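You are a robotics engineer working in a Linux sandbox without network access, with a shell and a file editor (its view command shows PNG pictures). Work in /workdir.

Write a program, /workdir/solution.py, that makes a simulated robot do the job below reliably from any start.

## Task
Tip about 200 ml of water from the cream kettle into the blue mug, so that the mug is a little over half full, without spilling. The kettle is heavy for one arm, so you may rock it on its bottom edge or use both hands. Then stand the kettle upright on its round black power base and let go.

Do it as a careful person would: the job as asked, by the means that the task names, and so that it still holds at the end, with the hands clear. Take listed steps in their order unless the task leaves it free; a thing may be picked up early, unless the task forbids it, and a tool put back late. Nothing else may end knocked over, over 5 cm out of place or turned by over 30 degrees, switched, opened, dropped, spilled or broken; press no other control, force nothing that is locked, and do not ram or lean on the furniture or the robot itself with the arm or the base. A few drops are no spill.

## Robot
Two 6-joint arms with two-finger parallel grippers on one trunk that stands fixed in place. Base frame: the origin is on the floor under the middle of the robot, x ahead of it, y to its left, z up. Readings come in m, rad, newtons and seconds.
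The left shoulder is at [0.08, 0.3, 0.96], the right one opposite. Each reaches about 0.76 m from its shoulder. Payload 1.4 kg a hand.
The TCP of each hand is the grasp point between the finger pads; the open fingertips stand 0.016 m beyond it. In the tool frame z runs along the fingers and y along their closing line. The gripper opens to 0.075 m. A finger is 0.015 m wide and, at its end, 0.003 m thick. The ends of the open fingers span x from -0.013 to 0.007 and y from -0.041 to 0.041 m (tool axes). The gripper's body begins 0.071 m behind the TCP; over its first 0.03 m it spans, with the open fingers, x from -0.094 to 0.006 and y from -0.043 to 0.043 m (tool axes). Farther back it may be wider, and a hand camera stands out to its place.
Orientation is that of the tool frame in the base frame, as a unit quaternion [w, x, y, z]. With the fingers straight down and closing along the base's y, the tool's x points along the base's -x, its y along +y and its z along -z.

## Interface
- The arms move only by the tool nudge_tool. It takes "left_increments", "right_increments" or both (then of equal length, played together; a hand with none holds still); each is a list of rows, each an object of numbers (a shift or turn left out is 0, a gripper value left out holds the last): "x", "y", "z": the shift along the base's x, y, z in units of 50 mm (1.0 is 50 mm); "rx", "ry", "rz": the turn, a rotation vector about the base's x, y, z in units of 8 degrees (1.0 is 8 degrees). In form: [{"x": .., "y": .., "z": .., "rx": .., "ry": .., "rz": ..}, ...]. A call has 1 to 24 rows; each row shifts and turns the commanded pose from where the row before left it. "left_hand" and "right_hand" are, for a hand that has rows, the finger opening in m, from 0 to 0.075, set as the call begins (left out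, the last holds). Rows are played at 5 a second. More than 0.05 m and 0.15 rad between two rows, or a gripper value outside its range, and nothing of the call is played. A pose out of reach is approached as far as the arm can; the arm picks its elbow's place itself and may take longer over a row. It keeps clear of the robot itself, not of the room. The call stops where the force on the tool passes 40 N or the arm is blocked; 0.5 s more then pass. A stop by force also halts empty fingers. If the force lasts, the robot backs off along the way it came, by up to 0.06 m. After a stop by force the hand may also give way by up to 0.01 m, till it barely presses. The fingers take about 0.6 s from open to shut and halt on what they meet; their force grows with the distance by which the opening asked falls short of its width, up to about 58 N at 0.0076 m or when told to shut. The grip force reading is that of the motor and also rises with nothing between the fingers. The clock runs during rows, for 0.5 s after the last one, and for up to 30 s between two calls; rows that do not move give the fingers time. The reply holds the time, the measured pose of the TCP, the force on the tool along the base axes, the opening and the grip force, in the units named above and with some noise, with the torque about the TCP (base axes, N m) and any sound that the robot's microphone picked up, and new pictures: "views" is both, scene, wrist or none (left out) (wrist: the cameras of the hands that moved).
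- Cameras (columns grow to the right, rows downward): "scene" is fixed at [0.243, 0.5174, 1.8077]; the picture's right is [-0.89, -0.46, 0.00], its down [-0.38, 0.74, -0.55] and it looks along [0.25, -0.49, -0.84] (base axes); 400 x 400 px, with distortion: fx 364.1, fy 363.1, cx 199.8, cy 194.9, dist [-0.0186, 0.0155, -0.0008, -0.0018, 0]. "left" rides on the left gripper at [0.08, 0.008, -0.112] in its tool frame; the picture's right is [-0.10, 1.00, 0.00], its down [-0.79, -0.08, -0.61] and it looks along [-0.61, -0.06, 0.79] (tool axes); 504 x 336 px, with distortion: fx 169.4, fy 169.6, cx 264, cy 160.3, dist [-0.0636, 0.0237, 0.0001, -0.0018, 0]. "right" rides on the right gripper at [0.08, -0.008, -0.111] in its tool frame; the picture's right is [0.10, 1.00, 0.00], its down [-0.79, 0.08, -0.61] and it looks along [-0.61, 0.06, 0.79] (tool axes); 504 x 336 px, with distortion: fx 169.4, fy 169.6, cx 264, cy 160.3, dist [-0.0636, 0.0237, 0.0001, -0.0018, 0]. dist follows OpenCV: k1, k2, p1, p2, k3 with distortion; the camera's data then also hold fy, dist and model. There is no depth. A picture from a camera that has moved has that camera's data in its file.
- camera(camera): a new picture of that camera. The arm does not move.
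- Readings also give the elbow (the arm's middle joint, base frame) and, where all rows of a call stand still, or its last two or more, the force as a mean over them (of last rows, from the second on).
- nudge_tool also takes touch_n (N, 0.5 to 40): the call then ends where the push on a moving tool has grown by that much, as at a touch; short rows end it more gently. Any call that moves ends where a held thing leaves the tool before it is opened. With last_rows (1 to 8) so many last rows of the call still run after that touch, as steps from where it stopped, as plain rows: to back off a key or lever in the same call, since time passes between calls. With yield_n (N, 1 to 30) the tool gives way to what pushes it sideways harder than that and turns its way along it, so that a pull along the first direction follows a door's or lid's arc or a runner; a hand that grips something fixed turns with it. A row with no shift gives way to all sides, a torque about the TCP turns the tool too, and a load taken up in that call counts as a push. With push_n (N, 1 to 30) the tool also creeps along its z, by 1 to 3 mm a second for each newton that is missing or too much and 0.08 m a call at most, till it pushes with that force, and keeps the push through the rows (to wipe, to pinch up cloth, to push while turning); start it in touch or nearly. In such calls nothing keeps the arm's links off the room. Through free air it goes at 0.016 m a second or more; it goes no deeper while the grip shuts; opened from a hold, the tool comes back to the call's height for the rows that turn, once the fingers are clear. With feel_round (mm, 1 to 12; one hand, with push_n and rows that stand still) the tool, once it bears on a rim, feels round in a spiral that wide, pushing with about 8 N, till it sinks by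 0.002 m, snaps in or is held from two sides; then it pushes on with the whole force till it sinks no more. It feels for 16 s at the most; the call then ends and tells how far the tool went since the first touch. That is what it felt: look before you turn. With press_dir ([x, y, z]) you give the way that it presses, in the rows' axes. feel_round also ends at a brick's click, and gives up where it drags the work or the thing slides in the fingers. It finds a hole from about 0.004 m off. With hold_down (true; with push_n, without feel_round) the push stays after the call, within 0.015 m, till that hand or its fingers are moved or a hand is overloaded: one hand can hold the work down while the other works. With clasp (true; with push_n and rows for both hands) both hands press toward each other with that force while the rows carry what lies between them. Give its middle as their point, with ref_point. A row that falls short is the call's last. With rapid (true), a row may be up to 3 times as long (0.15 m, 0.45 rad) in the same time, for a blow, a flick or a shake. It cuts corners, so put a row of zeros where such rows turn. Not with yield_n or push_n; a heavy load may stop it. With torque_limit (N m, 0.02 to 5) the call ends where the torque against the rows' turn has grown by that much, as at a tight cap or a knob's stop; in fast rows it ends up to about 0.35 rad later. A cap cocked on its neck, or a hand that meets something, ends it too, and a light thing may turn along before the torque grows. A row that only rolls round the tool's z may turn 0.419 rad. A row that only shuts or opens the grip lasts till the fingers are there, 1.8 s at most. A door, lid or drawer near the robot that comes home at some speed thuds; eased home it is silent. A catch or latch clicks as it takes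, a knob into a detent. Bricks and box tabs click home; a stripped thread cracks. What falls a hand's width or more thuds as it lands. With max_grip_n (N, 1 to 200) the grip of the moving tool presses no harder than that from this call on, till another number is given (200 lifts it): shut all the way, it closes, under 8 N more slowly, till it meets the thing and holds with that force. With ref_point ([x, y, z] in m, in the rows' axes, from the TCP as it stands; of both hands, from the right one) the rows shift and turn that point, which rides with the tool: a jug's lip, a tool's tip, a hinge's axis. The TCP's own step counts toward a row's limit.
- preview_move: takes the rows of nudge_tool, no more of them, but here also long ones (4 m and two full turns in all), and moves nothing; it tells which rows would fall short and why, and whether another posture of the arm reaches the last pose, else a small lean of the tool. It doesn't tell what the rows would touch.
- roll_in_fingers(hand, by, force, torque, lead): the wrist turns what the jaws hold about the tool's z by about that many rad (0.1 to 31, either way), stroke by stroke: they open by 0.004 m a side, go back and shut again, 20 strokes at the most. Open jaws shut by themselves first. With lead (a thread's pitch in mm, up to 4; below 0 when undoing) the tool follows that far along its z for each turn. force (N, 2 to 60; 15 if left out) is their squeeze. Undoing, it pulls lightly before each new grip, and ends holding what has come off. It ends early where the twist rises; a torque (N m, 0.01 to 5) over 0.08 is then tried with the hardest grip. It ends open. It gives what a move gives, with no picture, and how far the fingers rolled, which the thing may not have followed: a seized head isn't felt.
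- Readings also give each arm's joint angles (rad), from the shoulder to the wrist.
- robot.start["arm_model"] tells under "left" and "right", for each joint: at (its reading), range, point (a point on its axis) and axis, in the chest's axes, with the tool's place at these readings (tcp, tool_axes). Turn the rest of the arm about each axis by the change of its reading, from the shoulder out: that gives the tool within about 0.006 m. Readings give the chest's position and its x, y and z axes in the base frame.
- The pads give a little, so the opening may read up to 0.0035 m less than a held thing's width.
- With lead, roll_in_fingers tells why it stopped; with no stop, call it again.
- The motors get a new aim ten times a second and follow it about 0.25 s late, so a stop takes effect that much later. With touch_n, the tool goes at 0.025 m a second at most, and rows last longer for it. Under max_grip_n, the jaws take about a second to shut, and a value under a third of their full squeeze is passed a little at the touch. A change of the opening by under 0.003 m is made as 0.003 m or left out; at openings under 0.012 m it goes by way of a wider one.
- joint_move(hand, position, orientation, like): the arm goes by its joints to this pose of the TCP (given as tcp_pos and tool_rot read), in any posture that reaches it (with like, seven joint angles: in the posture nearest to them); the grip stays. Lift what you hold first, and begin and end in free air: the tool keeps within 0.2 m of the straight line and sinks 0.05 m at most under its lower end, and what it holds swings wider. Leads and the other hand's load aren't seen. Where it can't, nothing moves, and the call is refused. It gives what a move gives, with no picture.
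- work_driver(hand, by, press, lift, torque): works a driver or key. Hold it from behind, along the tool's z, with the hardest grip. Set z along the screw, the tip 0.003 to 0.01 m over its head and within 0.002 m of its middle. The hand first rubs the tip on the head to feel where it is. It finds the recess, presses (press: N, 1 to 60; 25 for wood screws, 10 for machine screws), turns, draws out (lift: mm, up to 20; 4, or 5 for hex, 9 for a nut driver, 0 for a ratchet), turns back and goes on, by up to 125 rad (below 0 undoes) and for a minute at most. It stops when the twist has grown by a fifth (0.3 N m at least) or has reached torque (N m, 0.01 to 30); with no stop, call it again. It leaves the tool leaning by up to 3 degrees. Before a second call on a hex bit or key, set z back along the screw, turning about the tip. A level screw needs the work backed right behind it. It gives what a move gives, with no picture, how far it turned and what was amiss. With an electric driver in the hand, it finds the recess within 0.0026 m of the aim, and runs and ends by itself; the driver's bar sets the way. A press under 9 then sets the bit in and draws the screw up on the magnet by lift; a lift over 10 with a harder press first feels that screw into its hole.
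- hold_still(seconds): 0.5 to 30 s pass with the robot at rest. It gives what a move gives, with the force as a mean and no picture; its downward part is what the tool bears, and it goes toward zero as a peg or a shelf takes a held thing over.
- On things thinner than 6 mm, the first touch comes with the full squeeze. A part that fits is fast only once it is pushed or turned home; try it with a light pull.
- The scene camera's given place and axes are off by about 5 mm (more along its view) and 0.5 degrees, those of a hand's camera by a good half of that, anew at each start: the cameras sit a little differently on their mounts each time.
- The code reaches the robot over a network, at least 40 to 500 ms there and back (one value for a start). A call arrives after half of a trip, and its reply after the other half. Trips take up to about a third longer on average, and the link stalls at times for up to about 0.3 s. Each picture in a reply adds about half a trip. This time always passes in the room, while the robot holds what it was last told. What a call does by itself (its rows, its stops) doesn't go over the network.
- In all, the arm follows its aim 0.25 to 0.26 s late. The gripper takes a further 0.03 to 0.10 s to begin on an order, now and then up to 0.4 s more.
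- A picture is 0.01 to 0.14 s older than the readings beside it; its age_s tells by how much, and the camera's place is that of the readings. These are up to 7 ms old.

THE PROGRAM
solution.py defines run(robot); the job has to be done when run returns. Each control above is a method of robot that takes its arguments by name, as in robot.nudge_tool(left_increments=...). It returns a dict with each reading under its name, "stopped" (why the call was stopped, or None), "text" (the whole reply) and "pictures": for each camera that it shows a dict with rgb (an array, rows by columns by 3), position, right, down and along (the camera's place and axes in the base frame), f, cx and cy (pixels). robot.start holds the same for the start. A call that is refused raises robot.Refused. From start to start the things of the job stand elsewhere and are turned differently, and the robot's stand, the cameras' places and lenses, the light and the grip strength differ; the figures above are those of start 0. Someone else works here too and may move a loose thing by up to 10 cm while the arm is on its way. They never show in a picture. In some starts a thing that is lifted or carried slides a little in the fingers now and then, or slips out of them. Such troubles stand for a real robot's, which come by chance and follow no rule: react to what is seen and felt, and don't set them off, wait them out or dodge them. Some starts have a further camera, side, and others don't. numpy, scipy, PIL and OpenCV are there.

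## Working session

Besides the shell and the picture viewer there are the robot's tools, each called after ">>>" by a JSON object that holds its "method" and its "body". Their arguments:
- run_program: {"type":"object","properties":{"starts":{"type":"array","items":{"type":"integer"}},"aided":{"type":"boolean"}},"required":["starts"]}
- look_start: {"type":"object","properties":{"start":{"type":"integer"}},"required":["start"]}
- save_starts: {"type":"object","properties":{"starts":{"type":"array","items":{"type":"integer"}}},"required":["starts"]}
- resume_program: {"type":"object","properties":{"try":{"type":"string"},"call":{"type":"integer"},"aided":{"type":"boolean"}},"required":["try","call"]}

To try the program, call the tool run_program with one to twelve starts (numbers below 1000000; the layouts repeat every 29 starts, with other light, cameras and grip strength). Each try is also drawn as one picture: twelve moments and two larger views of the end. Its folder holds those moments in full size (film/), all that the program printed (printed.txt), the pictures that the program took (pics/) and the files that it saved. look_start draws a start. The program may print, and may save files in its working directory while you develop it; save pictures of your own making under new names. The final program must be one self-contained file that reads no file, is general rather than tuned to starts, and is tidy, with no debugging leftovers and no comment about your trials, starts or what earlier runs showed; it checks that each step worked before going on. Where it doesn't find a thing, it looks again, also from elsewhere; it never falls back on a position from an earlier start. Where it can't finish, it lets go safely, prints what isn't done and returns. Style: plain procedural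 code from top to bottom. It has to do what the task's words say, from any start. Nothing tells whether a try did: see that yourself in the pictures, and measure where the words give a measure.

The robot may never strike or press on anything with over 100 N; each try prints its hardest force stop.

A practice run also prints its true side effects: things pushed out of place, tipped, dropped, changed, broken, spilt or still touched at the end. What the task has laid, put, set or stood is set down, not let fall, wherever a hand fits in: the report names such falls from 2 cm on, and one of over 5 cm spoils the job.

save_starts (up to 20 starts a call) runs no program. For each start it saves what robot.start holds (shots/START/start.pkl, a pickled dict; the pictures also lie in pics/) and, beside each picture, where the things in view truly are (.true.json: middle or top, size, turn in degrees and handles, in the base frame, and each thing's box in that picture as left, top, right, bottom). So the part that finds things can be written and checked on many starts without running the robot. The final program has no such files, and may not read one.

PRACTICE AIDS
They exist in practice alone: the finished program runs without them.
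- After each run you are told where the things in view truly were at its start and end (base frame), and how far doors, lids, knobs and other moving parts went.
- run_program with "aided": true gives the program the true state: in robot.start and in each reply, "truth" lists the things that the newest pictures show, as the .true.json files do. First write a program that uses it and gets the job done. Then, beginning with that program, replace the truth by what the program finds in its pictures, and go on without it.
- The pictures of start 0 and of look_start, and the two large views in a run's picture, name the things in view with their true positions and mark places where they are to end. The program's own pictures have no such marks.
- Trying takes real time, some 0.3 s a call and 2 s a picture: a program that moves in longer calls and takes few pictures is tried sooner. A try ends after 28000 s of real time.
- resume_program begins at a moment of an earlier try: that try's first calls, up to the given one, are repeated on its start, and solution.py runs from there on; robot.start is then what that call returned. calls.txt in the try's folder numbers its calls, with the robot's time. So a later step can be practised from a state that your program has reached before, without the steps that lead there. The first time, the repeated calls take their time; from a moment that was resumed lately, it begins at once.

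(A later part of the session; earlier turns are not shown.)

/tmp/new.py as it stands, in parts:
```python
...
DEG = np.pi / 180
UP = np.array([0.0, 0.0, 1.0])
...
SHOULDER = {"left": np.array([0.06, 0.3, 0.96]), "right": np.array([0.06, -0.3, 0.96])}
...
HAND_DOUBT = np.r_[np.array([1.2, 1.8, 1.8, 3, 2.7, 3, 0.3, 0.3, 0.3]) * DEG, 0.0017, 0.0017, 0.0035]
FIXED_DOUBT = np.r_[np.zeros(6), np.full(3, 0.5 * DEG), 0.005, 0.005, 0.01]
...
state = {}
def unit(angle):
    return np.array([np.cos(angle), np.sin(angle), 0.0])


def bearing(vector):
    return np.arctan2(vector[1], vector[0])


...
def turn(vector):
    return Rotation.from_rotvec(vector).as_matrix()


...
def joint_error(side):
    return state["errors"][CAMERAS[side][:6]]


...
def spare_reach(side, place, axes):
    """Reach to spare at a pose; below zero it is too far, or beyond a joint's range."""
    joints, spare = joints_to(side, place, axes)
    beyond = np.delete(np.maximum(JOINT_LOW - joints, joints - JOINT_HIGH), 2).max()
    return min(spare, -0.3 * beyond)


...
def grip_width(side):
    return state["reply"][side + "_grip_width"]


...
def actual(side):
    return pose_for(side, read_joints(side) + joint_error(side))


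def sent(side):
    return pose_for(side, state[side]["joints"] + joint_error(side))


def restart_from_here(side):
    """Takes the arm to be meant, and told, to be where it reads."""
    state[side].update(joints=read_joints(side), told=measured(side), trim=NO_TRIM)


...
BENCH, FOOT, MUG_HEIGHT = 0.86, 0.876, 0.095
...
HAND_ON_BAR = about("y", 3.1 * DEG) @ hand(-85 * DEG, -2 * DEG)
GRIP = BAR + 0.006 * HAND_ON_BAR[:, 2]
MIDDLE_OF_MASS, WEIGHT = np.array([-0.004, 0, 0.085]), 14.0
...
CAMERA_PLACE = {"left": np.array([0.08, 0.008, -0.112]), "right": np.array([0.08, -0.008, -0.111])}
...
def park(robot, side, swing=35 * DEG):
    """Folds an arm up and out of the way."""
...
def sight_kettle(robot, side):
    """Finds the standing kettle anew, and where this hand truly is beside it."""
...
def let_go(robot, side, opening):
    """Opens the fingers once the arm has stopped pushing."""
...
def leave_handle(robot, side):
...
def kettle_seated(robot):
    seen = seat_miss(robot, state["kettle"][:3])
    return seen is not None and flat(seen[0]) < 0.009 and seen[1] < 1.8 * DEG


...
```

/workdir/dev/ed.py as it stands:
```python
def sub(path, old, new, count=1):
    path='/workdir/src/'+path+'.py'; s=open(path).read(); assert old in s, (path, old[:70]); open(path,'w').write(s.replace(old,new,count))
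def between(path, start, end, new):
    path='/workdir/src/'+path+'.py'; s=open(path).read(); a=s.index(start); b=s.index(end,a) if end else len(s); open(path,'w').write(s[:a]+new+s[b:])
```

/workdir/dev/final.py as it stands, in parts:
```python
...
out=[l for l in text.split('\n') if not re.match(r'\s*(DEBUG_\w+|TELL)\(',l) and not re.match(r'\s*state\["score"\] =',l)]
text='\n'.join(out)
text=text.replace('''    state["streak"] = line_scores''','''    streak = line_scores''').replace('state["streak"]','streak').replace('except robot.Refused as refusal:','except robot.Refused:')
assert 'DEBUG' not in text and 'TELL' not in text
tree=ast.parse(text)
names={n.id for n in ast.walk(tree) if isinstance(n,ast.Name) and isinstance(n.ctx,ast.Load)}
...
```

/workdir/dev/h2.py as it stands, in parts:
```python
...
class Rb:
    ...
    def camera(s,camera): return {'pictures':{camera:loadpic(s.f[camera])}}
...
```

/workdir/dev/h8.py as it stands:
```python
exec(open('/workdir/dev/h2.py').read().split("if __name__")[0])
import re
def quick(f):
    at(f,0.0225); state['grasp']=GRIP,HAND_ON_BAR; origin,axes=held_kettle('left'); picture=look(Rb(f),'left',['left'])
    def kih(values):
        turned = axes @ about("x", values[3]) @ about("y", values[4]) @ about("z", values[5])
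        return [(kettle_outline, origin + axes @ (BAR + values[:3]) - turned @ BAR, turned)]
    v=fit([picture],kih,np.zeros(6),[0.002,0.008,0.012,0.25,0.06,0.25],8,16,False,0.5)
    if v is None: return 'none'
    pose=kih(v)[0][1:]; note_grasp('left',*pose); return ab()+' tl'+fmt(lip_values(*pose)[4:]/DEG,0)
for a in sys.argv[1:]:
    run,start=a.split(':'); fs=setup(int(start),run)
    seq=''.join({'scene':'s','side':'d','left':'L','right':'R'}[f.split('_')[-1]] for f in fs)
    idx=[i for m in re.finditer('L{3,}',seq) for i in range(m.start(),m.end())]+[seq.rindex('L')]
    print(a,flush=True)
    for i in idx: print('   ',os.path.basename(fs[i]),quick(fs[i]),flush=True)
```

View /workdir/view/lev.png

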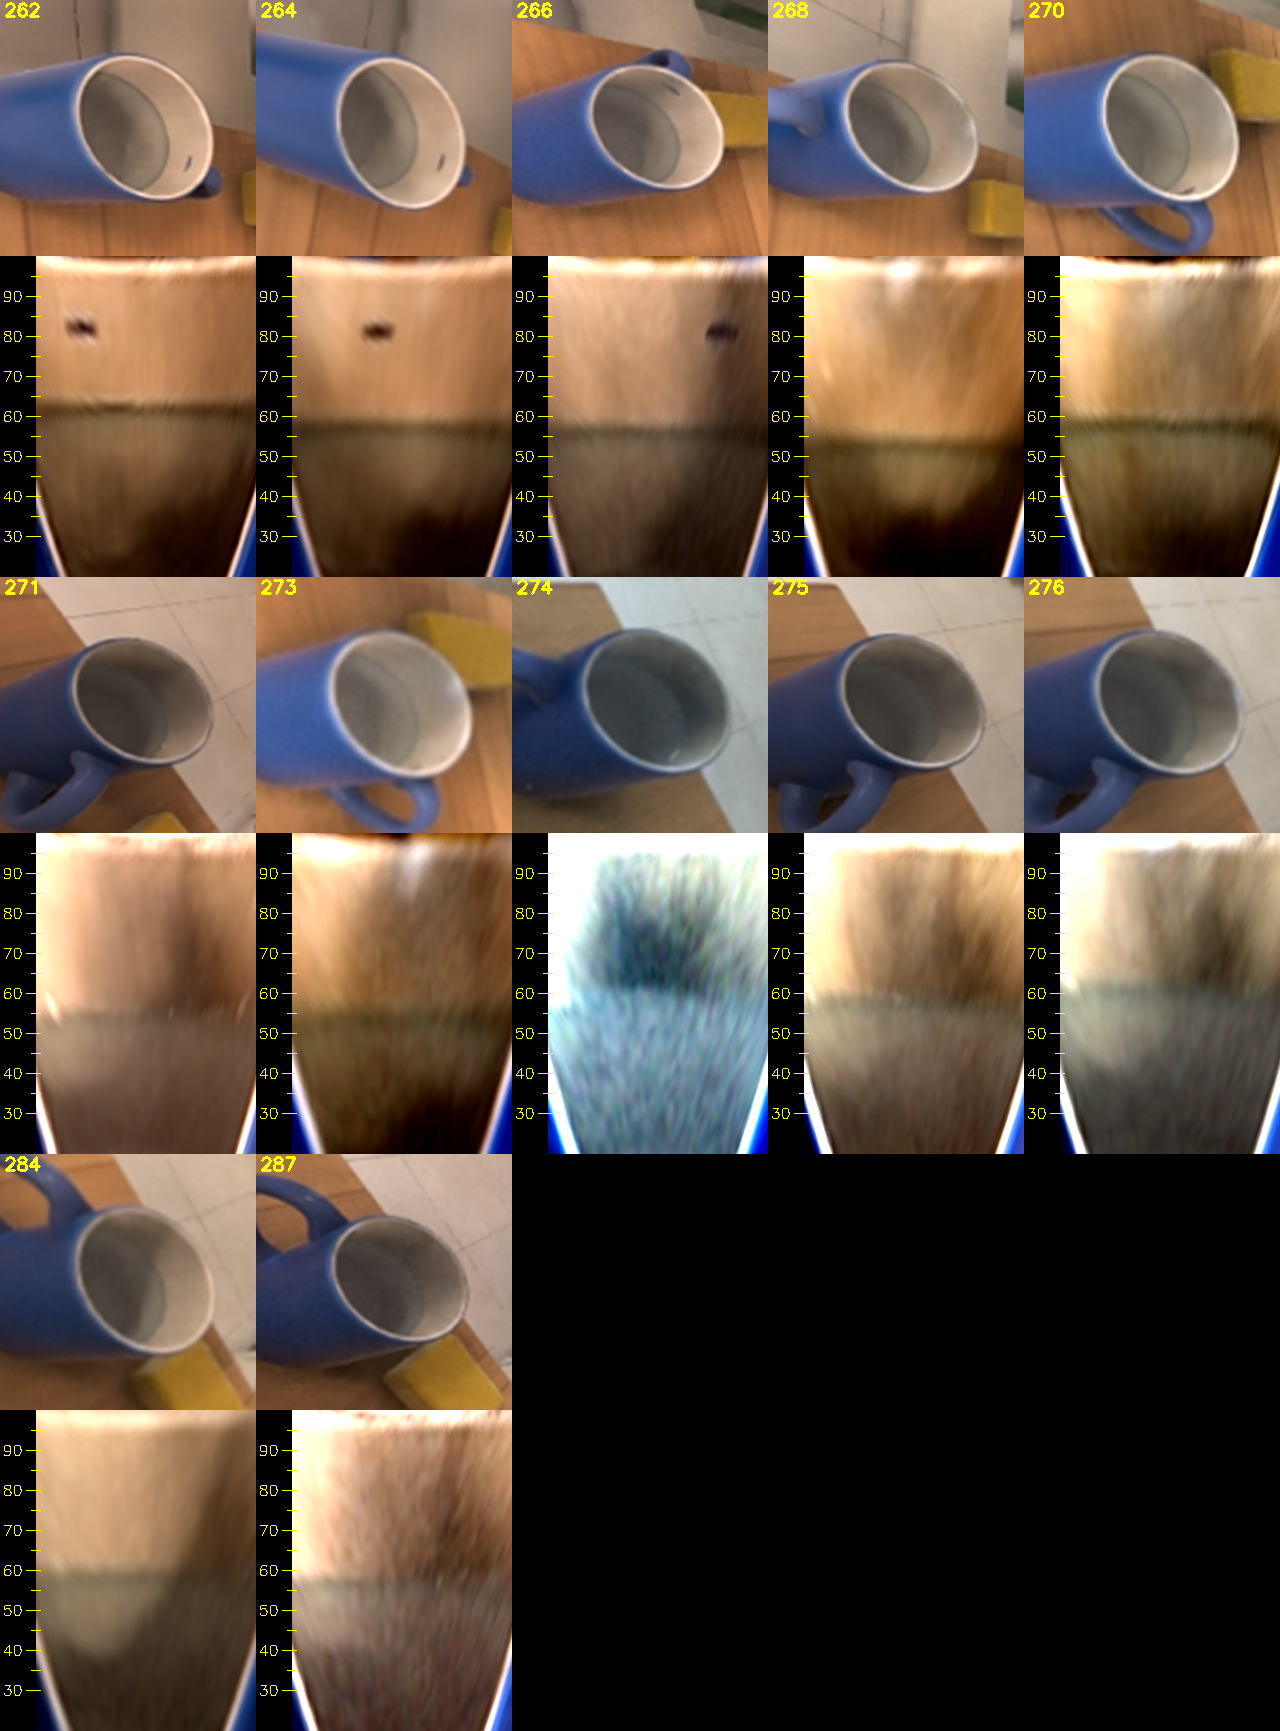

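View /workdir/view/a.png

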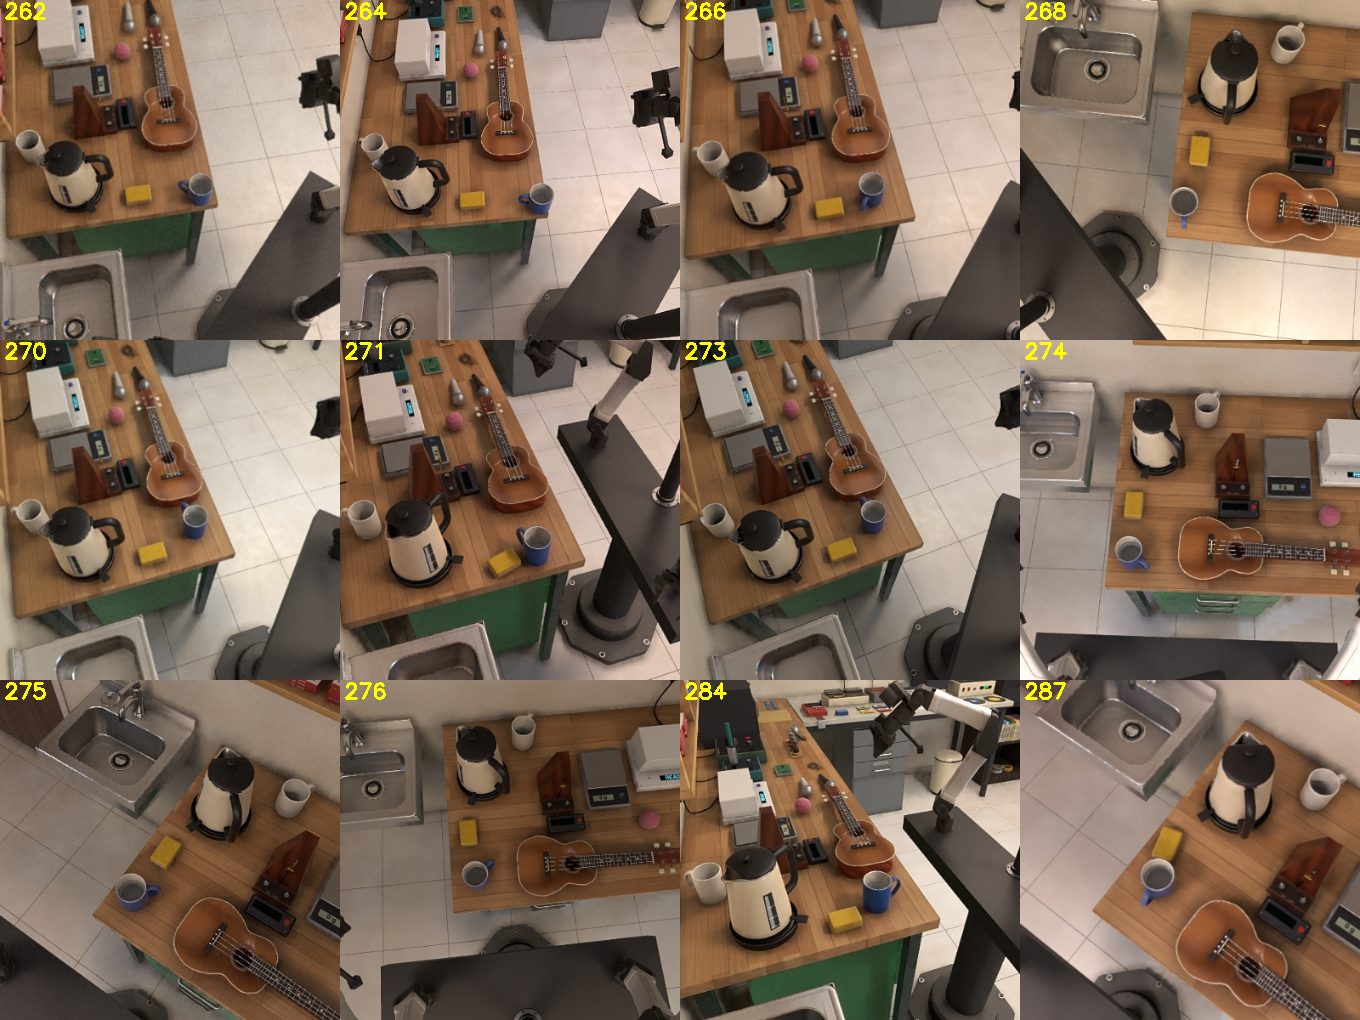

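```bash
cd /workdir && python - <<'E'
import glob,os,re,cv2,numpy as np
def sponge(f):
    im=cv2.GaussianBlur(cv2.imread(f),(0,0),0.8); h=cv2.cvtColor(im,cv2.COLOR_BGR2HSV)
    m=((h[...,0]>=19)&(h[...,0]<=32)&(h[...,1]>150)&(h[...,2]>60)).astype(np.uint8)
    n,l,s,c=cv2.connectedComponentsWithStats(m)
    if n<2: return None
    i=1+np.argmax(s[1:,4]); return c[i],s[i,4]
for r in sorted(glob.glob('runs/091_start*'))+sorted(glob.glob('runs/088_start*'))+sorted(glob.glob('runs/07[78]_start*')):
    fs=sorted(glob.glob(r+'/pics/*scene.png')); a,b=sponge(fs[1]),sponge(fs[-1])
    if a is None or b is None: print(r[-12:],'?'); continue
    d=np.linalg.norm(a[0]-b[0])
    if d>0.8:
        print(r[-12:],int(r[-3:])%29,f'{d:.1f}px area {a[1]} {b[1]}',[(os.path.basename(f)[:3],round(float(np.linalg.norm(sponge(f)[0]-a[0])),1),int(sponge(f)[1])) for f in fs[1:] if sponge(f) and sponge(f)[1]>0.85*a[1]][-22:])
E
ls runs/091_start271/pics/*.png | xargs -n1 basename | sed 's/.png//' | tr '\n' ' '
```

```text
091_start271 10 12.6px area 530 541 [('011', 0.0, 530), ('014', 0.2, 497), ('018', 0.5, 479), ('023', 0.2, 467), ('038', 0.2, 498), ('042', 0.1, 487), ('047', 0.4, 475), ('062', 0.4, 493), ('066', 0.0, 486), ('071', 0.5, 460), ('083', 0.3, 505), ('086', 0.3, 533), ('090', 0.4, 533), ('094', 0.1, 521), ('100', 0.1, 490), ('103', 0.1, 485), ('197', 0.2, 483), ('208', 0.2, 500), ('215', 0.6, 454), ('222', 12.6, 541)]
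091_start284 23 1.4px area 705 735 [('106', 0.5, 726), ('109', 0.7, 715), ('113', 0.9, 695), ('136', 0.8, 707), ('143', 0.7, 710), ('148', 0.8, 704), ('153', 0.7, 709), ('157', 0.7, 708), ('161', 1.1, 724), ('165', 0.8, 712), ('169', 1.1, 729), ('173', 0.8, 717), ('177', 0.9, 727), ('181', 0.7, 711), ('185', 0.9, 723), ('189', 0.9, 719), ('193', 0.9, 717), ('197', 1.0, 717), ('213', 0.7, 723), ('225', 0.5, 719), ('232', 0.8, 724), ('239', 1.4, 735)]
091_start287 26 9.6px area 793 772 [('011', 0.0, 793), ('014', 0.2, 758), ('037', 0.1, 762), ('040', 0.1, 767), ('059', 0.1, 761), ('063', 0.1, 796), ('067', 0.2, 777), ('071', 0.7, 728), ('078', 0.0, 756), ('110', 0.6, 686), ('117', 0.7, 680), ('122', 0.7, 689), ('127', 0.9, 682), ('131', 0.7, 676), ('198', 0.2, 767), ('209', 0.1, 733), ('229', 9.6, 772)]
088_start253 21 1.0px area 636 633 [('091', 0.0, 623), ('097', 0.0, 616), ('100', 0.1, 625), ('104', 0.7, 574), ('133', 0.2, 618), ('140', 0.2, 617), ('145', 0.3, 625), ('150', 0.3, 625), ('154', 0.5, 619), ('158', 0.4, 619), ('162', 0.6, 619), ('166', 0.6, 607), ('170', 0.4, 613), ('174', 0.5, 614), ('178', 0.5, 611), ('182', 0.6, 612), ('186', 0.6, 614), ('190', 0.5, 598), ('207', 0.3, 618), ('219', 0.1, 617), ('227', 0.9, 580), ('234', 1.0, 633)]
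088_start258 26 2.4px area 550 542 [('088', 0.0, 548), ('092', 0.1, 545), ('099', 0.1, 528), ('130', 0.2, 531), ('137', 0.1, 534), ('142', 0.3, 528), ('146', 0.4, 525), ('150', 0.4, 525), ('154', 0.4, 519), ('158', 0.3, 527), ('162', 0.4, 526), ('166', 0.4, 524), ('170', 0.5, 530), ('174', 0.5, 528), ('178', 0.3, 522), ('182', 0.4, 519), ('186', 0.4, 522), ('190', 0.4, 525), ('194', 0.4, 523), ('198', 0.5, 524), ('216', 0.1, 526), ('241', 2.4, 542)]
077_start220 17 5.7px area 571 585 [('100', 0.2, 561), ('103', 0.2, 552), ('107', 0.1, 550), ('131', 0.1, 541), ('136', 0.1, 563), ('140', 0.0, 547), ('144', 0.1, 534), ('147', 0.1, 549), ('150', 0.3, 540), ('153', 0.2, 554), ('156', 0.2, 552), ('159', 0.1, 548), ('162', 0.1, 539), ('165', 0.2, 544), ('168', 0.2, 541), ('171', 0.3, 538), ('174', 0.1, 551), ('177', 0.2, 539), ('180', 0.0, 546), ('197', 0.3, 554), ('208', 0.1, 570), ('222', 5.7, 585)]
077_start224 21 1.0px area 462 461 [('008', 0.0, 462), ('011', 0.4, 399), ('020', 0.4, 417), ('036', 0.4, 395), ('040', 0.4, 406), ('045', 0.3, 411), ('064', 0.2, 406), ('069', 0.4, 422), ('083', 0.3, 406), ('086', 0.2, 414), ('091', 0.4, 418), ('107', 0.3, 457), ('110', 0.3, 455), ('113', 0.4, 437), ('117', 0.3, 411), ('228', 0.2, 453), ('244', 1.0, 461)]
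077_start226 23 0.9px area 287 314 [('008', 0.0, 287), ('014', 0.9, 257), ('034', 2.0, 249), ('057', 0.7, 254), ('060', 1.1, 246), ('080', 0.6, 249), ('083', 1.0, 313), ('086', 0.6, 272), ('090', 0.3, 297), ('232', 0.9, 314)]
078_start230 27 3.5px area 544 549 [('086', 0.1, 542), ('090', 0.1, 535), ('094', 0.1, 538), ('101', 0.1, 546), ('135', 0.1, 523), ('142', 0.1, 529), ('147', 0.1, 525), ('152', 0.1, 522), ('156', 0.0, 522), ('160', 0.1, 523), ('164', 0.1, 526), ('168', 0.1, 527), ('172', 0.1, 528), ('176', 0.1, 529), ('180', 0.1, 529), ('184', 0.1, 525), ('188', 0.1, 530), ('192', 0.1, 528), ('196', 0.1, 535), ('200', 0.1, 532), ('218', 0.2, 528), ('243', 3.5, 549)]
078_start232 0 1.5px area 747 697 [('121', 0.2, 736), ('135', 0.2, 741), ('142', 0.3, 737), ('146', 0.2, 733), ('160', 0.2, 730), ('167', 0.2, 735), ('171', 0.2, 735), ('185', 0.3, 731), ('192', 0.2, 728), ('196', 0.2, 731), ('208', 0.1, 748), ('222', 0.1, 750), ('229', 0.0, 745), ('237', 1.5, 700), ('240', 1.5, 702), ('244', 1.5, 706), ('247', 1.5, 706), ('251', 1.5, 706), ('255', 1.5, 711), ('259', 1.5, 703), ('263', 1.5, 700), ('267', 1.5, 697)]
000_left 000_right 000_scene 005_left 010_right 011_scene 014_scene 015_left 018_scene 019_left 023_scene 038_scene 039_left 042_scene 043_left 047_scene 062_scene 063_left 066_scene 067_left 071_scene 075_left 083_scene 084_left 086_scene 090_scene 091_right 094_scene 095_right 100_scene 101_left 103_scene 104_left 107_scene 110_left 113_left 116_left 127_left 132_scene 133_right 136_right 137_scene 140_right 141_scene 144_right 145_scene 147_right 148_scene 150_right 151_scene 153_right 154_scene 156_right 157_scene 159_right 160_scene 162_right 163_scene 165_right 166_scene 168_right 169_scene 171_right 172_scene 174_right 175_scene 177_right 178_scene 180_right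 190_right 191_right 192_right 196_left 197_scene 207_left 208_scene 211_left 215_scene 222_scene 
```

```bash
cd /workdir && grep -n -i -A7 "^HANDLE\|^KETTLE_HANDLE\|^BENCH\|^FOOT" src/20_see.py | head -40; grep -n -A22 "^def kettle_outline" src/20_see.py; tail -14 runs/091_start271/calls.txt | tr '\n' ';'; export OMP_NUM_THREADS=1; python - <<'E'
import cv2,numpy as np
D='runs/091_start271/pics/'
ims=[cv2.resize(cv2.imread(D+f+'.png')[180:320,130:290],(480,420),interpolation=cv2.INTER_CUBIC) for f in ('107_scene','215_scene','222_scene')]
cv2.imwrite('view/a.png',np.hstack(ims))
E
```

```text
4:BENCH, FOOT, MUG_HEIGHT = 0.86, 0.876, 0.095
5:HANDLE = [(-0.066, 0, 0.1783), (-0.1052, 0, 0.1783), (-0.1219, 0, 0.1598), (-0.1268, 0, 0.0692), (-0.1165, 0, 0.0467), (-0.08, 0, 0.0355)]
6-BEAK = [(0.0574, -0.0236, 0.196), (0.079, 0, 0.196), (0.0574, 0.0236, 0.196)]
7-LID, LID_FRONT = [(0.059, 0.1963), (0.0582, 0.2), (0.045, 0.2034), (0.025, 0.2057)], 0.045
8-LID_KNOB, BRIM = [(0.008, 0.2164), (0.0113, 0.219), (0.0113, 0.2236), (0.0085, 0.2255)], (0.0625, 0.193)
9-FINGER = [[(0.005, 0.0033, 0.015), (0.005, 0.0072, -0.008), (0.005, 0.0162, -0.03), (0.005, 0.0236, -0.048)],
10-          [(-0.0088, 0, 0.013), (-0.0198, 0, 0), (-0.0319, 0, -0.02), (-0.0463, 0, -0.04)]]
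11-
12-# Kinds of edges: the thing's side of it is darker, bluer, just different or less blue.
80:def kettle_outline(eye):
81-    """The lid, its knob, the beak, the dark foot, the water gauge, the sides and the handle, as seen from eye."""
82-    band, brim = ring(kettle_radius(0.016), 0.016, 64), ring(*BRIM, 48)
83-    heights = np.r_[np.linspace(0.034, 0.1374, 12), 0.1374, np.linspace(0.1374, 0.034, 12), 0.034]
84-    angles = 77.8 * DEG + np.r_[np.full(12, -0.0125), 0, np.full(12, 0.0125), 0] / kettle_radius(heights)
85-    gauge = np.c_[kettle_radius(heights) * np.cos(angles), kettle_radius(heights) * np.sin(angles), heights]
86-    lid = hull_edge(np.minimum(np.vstack([ring(*circle, 48) for circle in LID]), [LID_FRONT, 1, 1]), eye, DARK, 56)
87-    knob = hull_edge(np.vstack([ring(*circle, 24) for circle in LID_KNOB]) + [0.013, 0, 0], eye, DARK, 16)
88-    behind = knob[:, :3] + (knob[:, :3] - eye) * (knob[:, 2:3] - 0.2) / np.maximum(eye[2] - knob[:, 2:3], 1e-3)
89-    knob[:, 10] = flat(behind.T) > 0.064
90-    lid[:, 10] = eye[2] > 0.17
91-    body = np.vstack([lid, knob, edge(path_through(BEAK, 10), 0.196 * UP, ANY, eye[2] > 0.17),
92-                      edge(brim, brim - UP, ANY, (facing(brim, eye) > 0.1) & (eye[2] < 0.17), closed=True),
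93-                      edge(band, band - UP, DARK, facing(band, eye) > 0.25, closed=True),
94-                      edge(gauge, gauge.mean(0), DARK, facing(gauge, eye) > 0.25, closed=True),
95-                      *cone_edges((kettle_radius(0.03), 0.03), (kettle_radius(0.18), 0.18), eye, ANY, 14)])
96-    sight = (eye - body[:, :3]) / np.linalg.norm(eye - body[:, :3], axis=1, keepdims=True)
97-    offset = path_through(HANDLE, 40)[None] - body[:, None, :3]
98-    ahead = (offset * sight[:, None]).sum(2)
99-    body[((ahead > 0) & ((offset**2).sum(2) - ahead**2 < 0.015**2)).any(1), 10] = 0
100-    return drop_hidden(np.vstack([body, *tube_edges(path_through(HANDLE, 22), 0.0108, eye, DARK)]), eye, kettle_radius, 0.195)
101-
102-
182 370.9 s camera;183 372.5 s joint_move;184 377.7 s nudge_tool;185 378.0 s camera;186 391.1 s nudge_tool;187 394.4 s nudge_tool;188 394.7 s camera;189 396.4 s nudge_tool;190 399.2 s nudge_tool;191 402.7 s nudge_tool;192 404.7 s nudge_tool;193 410.4 s nudge_tool;194 412.4 s nudge_tool;195 412.7 s camera;
```

View /workdir/view/a.png

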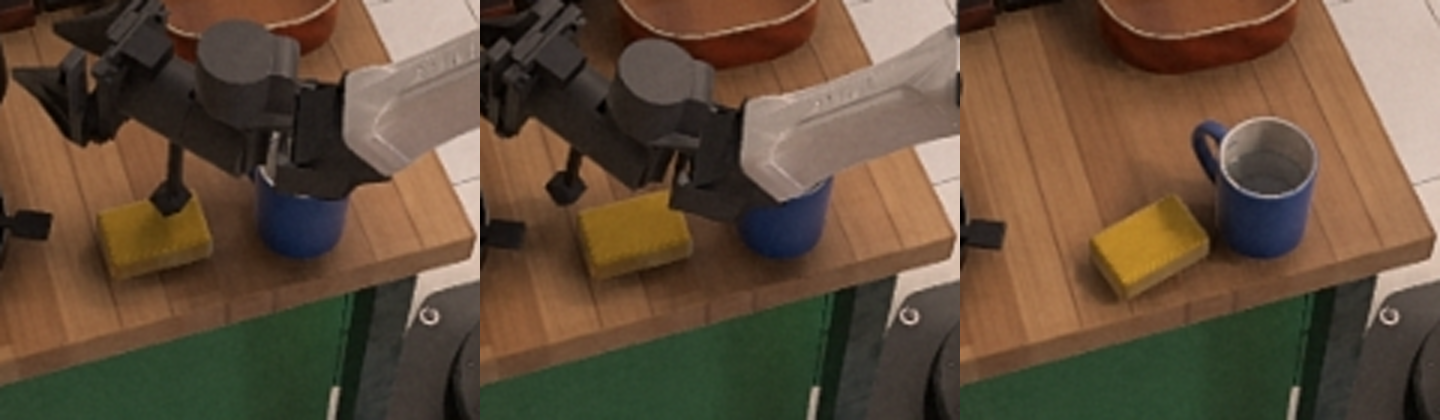

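>>> {"method": "save_starts", "body": {"starts": [271,287,276,273,262]}}

```text
shots/271: start.pkl, pics/000_scene.true.json, pics/000_right.true.json, pics/000_left.true.json
shots/287: start.pkl, pics/000_scene.true.json, pics/000_right.true.json, pics/000_left.true.json, pics/000_side.true.json
shots/276: start.pkl, pics/000_scene.true.json, pics/000_right.true.json, pics/000_left.true.json, pics/000_side.true.json
shots/273: start.pkl, pics/000_scene.true.json, pics/000_right.true.json, pics/000_left.true.json, pics/000_side.true.json
shots/262: start.pkl, pics/000_scene.true.json, pics/000_right.true.json, pics/000_left.true.json
```

```bash
cd /workdir && python - <<'E'
exec(open('dev/ed.py').read())
between('40_take','def leave_handle',None,'''def leave_handle(robot, side):
    """Lets go, raises the wrist till the camera under it clears what lies on the bench, and draws the fingers out."""
    if grip_width(side) < 0.04:
        let_go(robot, side, 0.05)
    place, axes = sent(side)
    heading, pitch = bearing(axes[:, 2]), -np.arcsin(axes[2, 2])
    place[2] = max(place[2], FOOT + GRIP[2] + 0.008)
    move(robot, side, place, turn(max(6 * DEG - pitch, 0) * unit(heading + 90 * DEG)) @ axes, 2 * DEG)
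    move(robot, side, place - 0.06 * unit(heading) + 0.012 * UP, pace=2 * DEG)
    move(robot, side, place - 0.095 * unit(heading) + 0.11 * UP)
''')
E
cat > dev/e76.py <<'E'

def run(robot):
    side = 'left'
    state.update(reply=robot.hold_still(seconds=0.5), fixed=["scene"], errors=np.zeros(48), doubt=np.diag(np.r_[HAND_DOUBT, HAND_DOUBT, FIXED_DOUBT, FIXED_DOUBT] ** 2),
                 grasp=(GRIP, HAND_ON_BAR), weight=WEIGHT)
    for s in SHOULDER: state[s] = {"way": np.zeros(6)}; restart_from_here(s)
    state['kettle'] = np.array([0.76, 0.017, 36 * DEG, 0, 0])
    print(sight_kettle(robot, side), state['kettle'], joint_error(side) / DEG)
    def rep(tag):
        p, R = actual(side); print(tag, np.round(p - [0, 0, FOOT], 4), 'pitch', round(-np.arcsin(R[2, 2]) / DEG, 1), 'camera z', round((p + R @ CAMERA_PLACE[side])[2] - BENCH, 4), 'spare', round(spare_reach(side, p, R), 4), state['reply']['left_force'])
    rep('seated')
    global move
    plain = move
    def told(*a, **k):
        ok = plain(*a, **k); rep('moved'); robot.camera(camera='scene'); return ok
    move = told
    let_go(robot, side, 0.05); rep('open')
    leave_handle(robot, side); park(robot, side); print(kettle_seated(robot))
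E
python dev/final.py /tmp/new.py && cat /tmp/new.py dev/e76.py > solution.py
export OMP_NUM_THREADS=1; (timeout 400 python dev/h8.py 091:276 091:271 091:287 091:262 > /tmp/a1.txt 2>&1 &)
```

```text
unused top-level: []
mug_outline unused {'z'} unknown set()
see_fingers unused {'eye'} unknown set()
1483 lines; longest 140 ; over 140: 0
```

>>> {"method": "resume_program", "body": {"try": "091_start271", "call": 188}}

```text
start 271: the program ran to its end; ended at 422 s after 14 calls; force stops 0; side effects: none; picture: runs/093_start271/film.png
truly, at the start (base frame, m): kettle middle [0.76, -0.013, 0.974], turned -90.0 degrees; mug middle [0.448, 0.079, 0.907], turned -61.0 degrees; kettle base middle [0.76, 0.018, 0.871], turned -90.0 degrees; bench tuner power key middle [0.564, -0.296, 0.882], slid to -0.0 (shut 0.0, open 0.002); ukulele g string middle [0.428, -0.328, 0.929], slid to -0.0 (shut 0.0, open 0.003); bench tuner middle [0.56, -0.25, 0.87], turned -90.0 degrees; ukulele c string middle [0.417, -0.328, 0.929], slid to -0.0 (shut 0.0, open 0.003); ukulele e string middle [0.405, -0.327, 0.929], slid to -0.0 (shut 0.0, open 0.003); ukulele a string middle [0.394, -0.327, 0.929], slid to -0.0 (shut 0.0, open 0.003); ukulele middle [0.41, -0.341, 0.894], turned 178.0 degrees; metronome tempo knob middle [0.622, -0.26, 0.896], turned to 135.0 degrees (shut 0.0, open 270.0); metronome run knob middle [0.622, -0.2, 0.896], turned to 0.0 degrees (shut 0.0, open 90.0); metronome rod middle [0.641, -0.23, 0.99], turned to -0.0 degrees (shut -30.0, open 30.0); parts scale tare key middle [0.64, -0.455, 0.884], slid to -0.0 (shut 0.0, open 0.002); metronome middle [0.678, -0.23, 0.965], turned -90.0 degrees; foam windscreen middle [0.54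, -0.53, 0.889]
truly, at the end (base frame, m): kettle middle [0.738, 0.001, 0.974], turned -144.0 degrees; mug middle [0.447, 0.079, 0.907], turned -61.0 degrees; kettle base middle [0.76, 0.018, 0.871], turned -91.0 degrees; ukulele a string middle [0.394, -0.327, 0.929], slid to -0.0 (shut 0.0, open 0.003); ukulele a peg middle [0.362, -0.527, 0.898], turned to 0.0 degrees (shut -180.0, open 180.0); ukulele e string middle [0.405, -0.327, 0.929], slid to -0.0 (shut 0.0, open 0.003); ukulele c string middle [0.417, -0.328, 0.929], slid to -0.0 (shut 0.0, open 0.003); ukulele g string middle [0.428, -0.328, 0.929], slid to -0.0 (shut 0.0, open 0.003); ukulele e peg middle [0.36, -0.563, 0.898], turned to 0.0 degrees (shut -180.0, open 180.0); ukulele g peg middle [0.446, -0.53, 0.898], turned to -0.0 degrees (shut -180.0, open 180.0); ukulele c peg middle [0.445, -0.566, 0.898], turned to -0.0 degrees (shut -180.0, open 180.0); ukulele middle [0.41, -0.341, 0.894], turned 178.0 degrees; foam windscreen middle [0.54, -0.53, 0.889]; hand microphone middle [0.39, -0.729, 0.884], turned 95.0 degrees; bench tuner power key middle [0.564, -0.296, 0.882], slid to -0.0 (shut 0.0, open 0.002); bench tuner middle [0.56, -0.25, 0.87], turned -90.0 degrees
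truly, parts that move: bench tuner power key slides from 0 (shut) to 2 (open) mm: -0 at the start, -0 to -0 on the way, -0 at the end; ukulele g string slides from 0 (shut) to 3 (open) mm: -0 at the start, -0 to -0 on the way, -0 at the end; ukulele c string slides from 0 (shut) to 3 (open) mm: -0 at the start, -0 to -0 on the way, -0 at the end; ukulele e string slides from 0 (shut) to 3 (open) mm: -0 at the start, -0 to -0 on the way, -0 at the end; ukulele a string slides from 0 (shut) to 3 (open) mm: -0 at the start, -0 to -0 on the way, -0 at the end; metronome tempo knob turns from 0 (shut) to 270 (open) degrees: 135 at the start, 135 to 135 on the way, 135 at the end; metronome run knob turns from 0 (shut) to 90 (open) degrees: 0 at the start, 0 to 0 on the way, 0 at the end; metronome rod turns from -30 (shut) to 30 (open) degrees: -0 at the start, -0 to -0 on the way, -0 at the end
True [ 7.63569109e-01  2.40283180e-02  6.34862617e-01 -2.72062807e-03
 -5.03236672e-04] [-0.08607639  0.1634116  -0.22316203 -1.96012717  0.36222572 -1.85381958]
seated [ 0.6636 -0.0478  0.1305] pitch -12.4 camera z 0.0439 spare 0.0588 [10.9, -3.0, -1.0]
open [ 0.6638 -0.0474  0.1336] pitch -13.1 camera z 0.0459 spare 0.0591 [9.6, -2.2, -1.0]
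moved [ 0.6587 -0.0531  0.1315] pitch 5.0 camera z 0.0773 spare 0.0421 [-0.5, 0.6, -1.6]
moved [ 0.6243 -0.0041  0.1431] pitch 5.6 camera z 0.0902 spare 0.0849 [5.7, -2.7, -0.4]
moved [0.6056 0.025  0.2445] pitch 5.0 camera z 0.1904 spare 0.0703 [1.9, -0.9, -1.7]
moved [0.2747 0.4518 0.2481] pitch 49.0 camera z 0.2963 spare 0.0941 [1.4, -2.5, -2.1]
True
```

```bash
cd /workdir && cat /tmp/a1.txt; python - <<'E'
import cv2,numpy as np,glob
r=sorted(glob.glob('runs/09[2-9]_start271'))[-1]
fs=sorted(glob.glob(r+'/pics/*scene.png')); print(fs)
ims=[cv2.resize(cv2.imread(f)[160:320,50:290],(450,300),interpolation=cv2.INTER_CUBIC) for f in fs[-6:]]
while len(ims)<6: ims.append(0*ims[0])
cv2.imwrite('view/a.png',np.vstack([np.hstack(ims[:3]),np.hstack(ims[3:])]))
E
```

```text
091:276
    096_left [1.6 -0.1 0.2][1 1 -0] tl[5 -1]
    099_left [0.8 -0.6 -0.1][1 1 -0] tl[12 -1]
    101_left [4.7 -6.5 -0.9][1 4 16] tl[22 2]
    125_left [0.7 -0.2 1.1][1 1 0] tl[5 -1]
    127_left [0.3 -0.5 0.9][1 1 0] tl[12 -1]
    130_left [7.5 -4.2 -3.4][2 -0 16] tl[25 4]
    154_left [0.9 -0.3 0.7][1 -1 1] tl[5 -1]
    156_left [0.6 -0.6 1.0][1 -1 0] tl[13 -1]
    159_left [5.8 -3.1 -4.4][2 1 15] tl[25 2]
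    181_left [0.7 -0.4 1.3][1 0 -1] tl[5 -1]
    183_left [0.4 -0.5 1.4][1 0 -1] tl[13 -1]
    185_left [5.5 -4.5 3.3][2 4 18] tl[25 4]
    208_left [0.9 -0.3 1.1][1 1 -2] tl[5 -1]
    210_left [-0.2 -0.5 1.3][0 2 -2] tl[13 -1]
    212_left [1.8 -0.3 3.9][1 5 -2] tl[28 3]
    224_left [6.4 0.3 4.6][1 -2 6] tl[47 4]
    328_left [2.9 -1.0 -2.3][1 1 6] tl[17 -0]
091:271
    110_left [4.0 0.3 1.2][-0 12 -1] tl[1 4]
    113_left [4.0 -0.1 1.5][-0 12 -1] tl[8 4]
    116_left none
    127_left [7.6 0.6 5.1][1 10 -0] tl[44 6]
    211_left [9.5 1.3 4.1][1 6 -0] tl[27 3]
091:287
    089_left [2.8 -0.2 -0.7][0 7 -2] tl[4 4]
    092_left [2.9 -0.5 -0.6][0 7 -1] tl[11 4]
    095_left [2.9 0.4 -2.6][1 3 -2] tl[29 0]
    106_left [7.8 1.4 3.9][1 8 -2] tl[50 7]
    217_left [9.8 0.3 4.1][1 11 -2] tl[4 3]
091:262
    109_left [-1.0 -1.1 0.3][1 -3 -8] tl[-3 -6]
    118_left [1.3 0.0 -0.3][1 2 3] tl[-2 -5]
    121_left [0.7 -0.8 1.4][2 4 3] tl[6 -5]
    125_left [0.4 -0.2 -0.7][1 2 3] tl[20 -3]
    141_left [4.1 -0.0 5.1][1 9 3] tl[38 4]
    239_left [3.7 -0.7 -3.5][2 1 5] tl[9 -2]
['runs/093_start271/pics/224_scene.png', 'runs/093_start271/pics/226_scene.png', 'runs/093_start271/pics/231_scene.png', 'runs/093_start271/pics/233_scene.png', 'runs/093_start271/pics/235_scene.png', 'runs/093_start271/pics/237_scene.png', 'runs/093_start271/pics/238_scene.png']
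```

View /workdir/view/a.png

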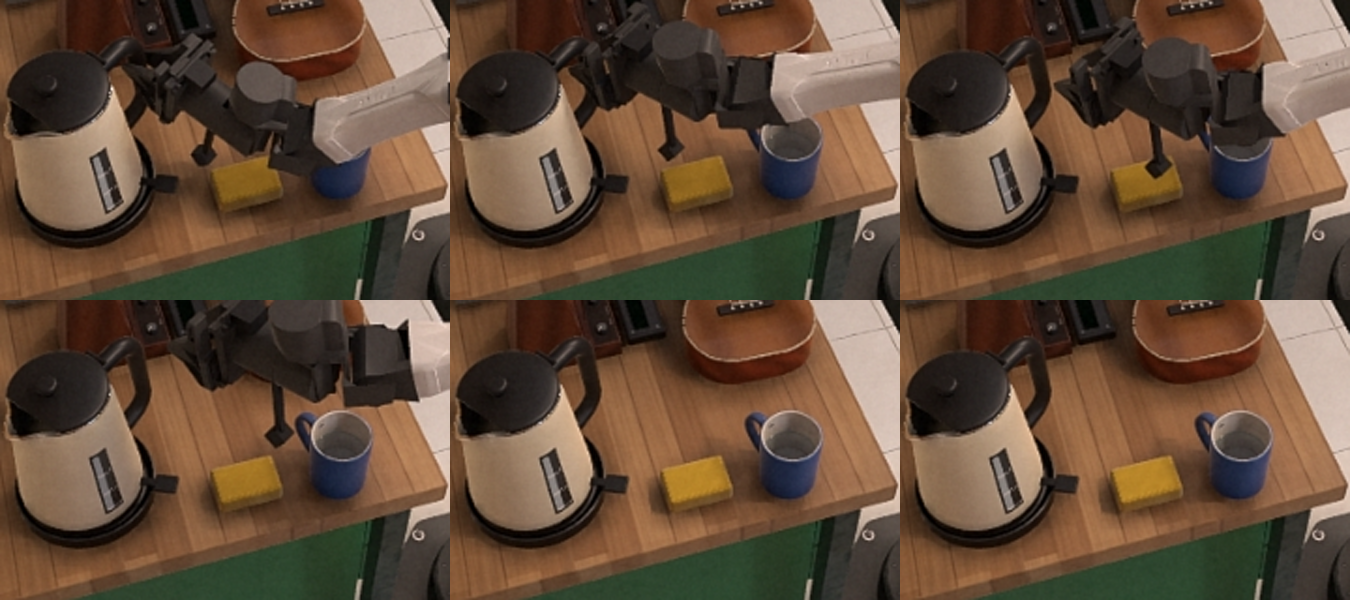

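```bash
cd /workdir && python dev/final.py && md5sum solution.py dev/final_c19.txt && diff dev/final_c19.txt solution.py; python -m py_compile solution.py && wc -l solution.py; uptime; nproc; ls -d */ | head -30
```

```text
unused top-level: []
mug_outline unused {'z'} unknown set()
see_fingers unused {'eye'} unknown set()
1483 lines; longest 140 ; over 140: 0
b5d22e16d8cfcc1950431a0e62457883  solution.py
71353000d8390221da02ff0fd0a0e346  dev/final_c19.txt
1028a1029
>     """Lets go, raises the wrist till the camera under it clears what lies on the bench, and draws the fingers out."""
1032,1034c1033,1037
<     back = -unit(bearing(axes[:, 2]))
<     move(robot, side, place + 0.06 * back + 0.012 * UP, pace=2 * DEG)
<     move(robot, side, place + 0.095 * back + 0.11 * UP)
---
>     heading, pitch = bearing(axes[:, 2]), -np.arcsin(axes[2, 2])
>     place[2] = max(place[2], FOOT + GRIP[2] + 0.008)
>     move(robot, side, place, turn(max(6 * DEG - pitch, 0) * unit(heading + 90 * DEG)) @ axes, 2 * DEG)
>     move(robot, side, place - 0.06 * unit(heading) + 0.012 * UP, pace=2 * DEG)
>     move(robot, side, place - 0.095 * unit(heading) + 0.11 * UP)
1482 solution.py
 15:11:10 up 22:28,  0 users,  load average: 0.00, 0.03, 0.08
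2
__pycache__/
dev/
pics/
runs/
shots/
src/
src_c10/
src_c11/
src_c12/
src_c13/
src_c14/
src_c15/
src_c16/
src_c17/
src_c18/
src_c19/
start0/
view/
```

```bash
cd /workdir && ls runs | tail -30 | while read d; do echo "$d $(stat -c '%y' runs/$d | cut -c12-19) $(stat -c '%w' runs/$d | cut -c12-19)"; done; ls -la --time-style=full-iso runs/091* | head -40 | cut -c30-
```

```text
084_start232 12:30:40 12:02:53
085_start232 12:39:45 12:32:00
086_start232 12:47:08 12:42:14
087_start232 12:51:32 12:47:50
088_start250 13:18:54 12:53:04
088_start251 13:30:55 12:56:32
088_start252 13:27:22 12:53:12
088_start253 13:25:32 12:54:46
088_start254 13:27:34 12:55:31
088_start255 13:24:38 12:52:28
088_start256 13:24:22 12:53:07
088_start257 13:28:40 12:56:11
088_start258 13:27:06 12:56:16
088_start259 13:12:44 12:53:50
088_start260 13:27:07 12:54:33
088_start261 13:19:25 12:54:27
090_start232 13:49:51 13:42:36
091_start262 14:34:40 13:54:05
091_start264 14:29:55 13:55:06
091_start266 14:37:46 13:57:16
091_start268 14:38:34 13:56:32
091_start270 14:29:56 13:55:07
091_start271 14:33:15 13:57:14
091_start273 14:34:19 13:56:28
091_start274 14:29:06 13:54:03
091_start275 14:34:28 13:52:44
091_start276 14:39:08 13:52:42
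091_start284 14:31:45 13:52:43
091_start287 14:29:27 13:52:47
093_start271 15:10:17 14:45:49


 4096 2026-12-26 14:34:40.612391970 +0000 .
12288 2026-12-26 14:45:49.256361942 +0000 ..
 4680 1970-01-01 00:00:00.000000000 +0000 calls.txt
 4096 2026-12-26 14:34:40.524391974 +0000 film
00642 1970-01-01 00:00:00.000000000 +0000 film.png
 4096 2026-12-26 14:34:00.468793142 +0000 pics
  557 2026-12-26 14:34:00.596393767 +0000 printed.txt
72746 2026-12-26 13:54:05.385749675 +0000 solution.py



 4096 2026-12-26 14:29:55.580404770 +0000 .
12288 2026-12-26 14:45:49.256361942 +0000 ..
 4333 1970-01-01 00:00:00.000000000 +0000 calls.txt
 4096 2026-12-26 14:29:55.532404772 +0000 film
69718 1970-01-01 00:00:00.000000000 +0000 film.png
 4096 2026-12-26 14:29:16.462503133 +0000 pics
   87 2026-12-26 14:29:16.588406521 +0000 printed.txt
72746 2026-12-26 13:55:06.447428059 +0000 solution.py



 4096 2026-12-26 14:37:46.692383613 +0000 .
12288 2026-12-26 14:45:49.256361942 +0000 ..
 4559 1970-01-01 00:00:00.000000000 +0000 calls.txt
 4096 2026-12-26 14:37:46.656383615 +0000 film
41194 1970-01-01 00:00:00.000000000 +0000 film.png
12288 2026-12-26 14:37:01.132385659 +0000 pics
   87 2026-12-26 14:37:01.272385653 +0000 printed.txt
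72746 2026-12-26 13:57:16.131589787 +0000 solution.py



 4096 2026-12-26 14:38:34.028381487 +0000 .
12288 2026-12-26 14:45:49.256361942 +0000 ..
 4437 1970-01-01 00:00:00.000000000 +0000 calls.txt
 4096 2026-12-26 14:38:34.000381488 +0000 film
03111 1970-01-01 00:00:00.000000000 +0000 film.png
```

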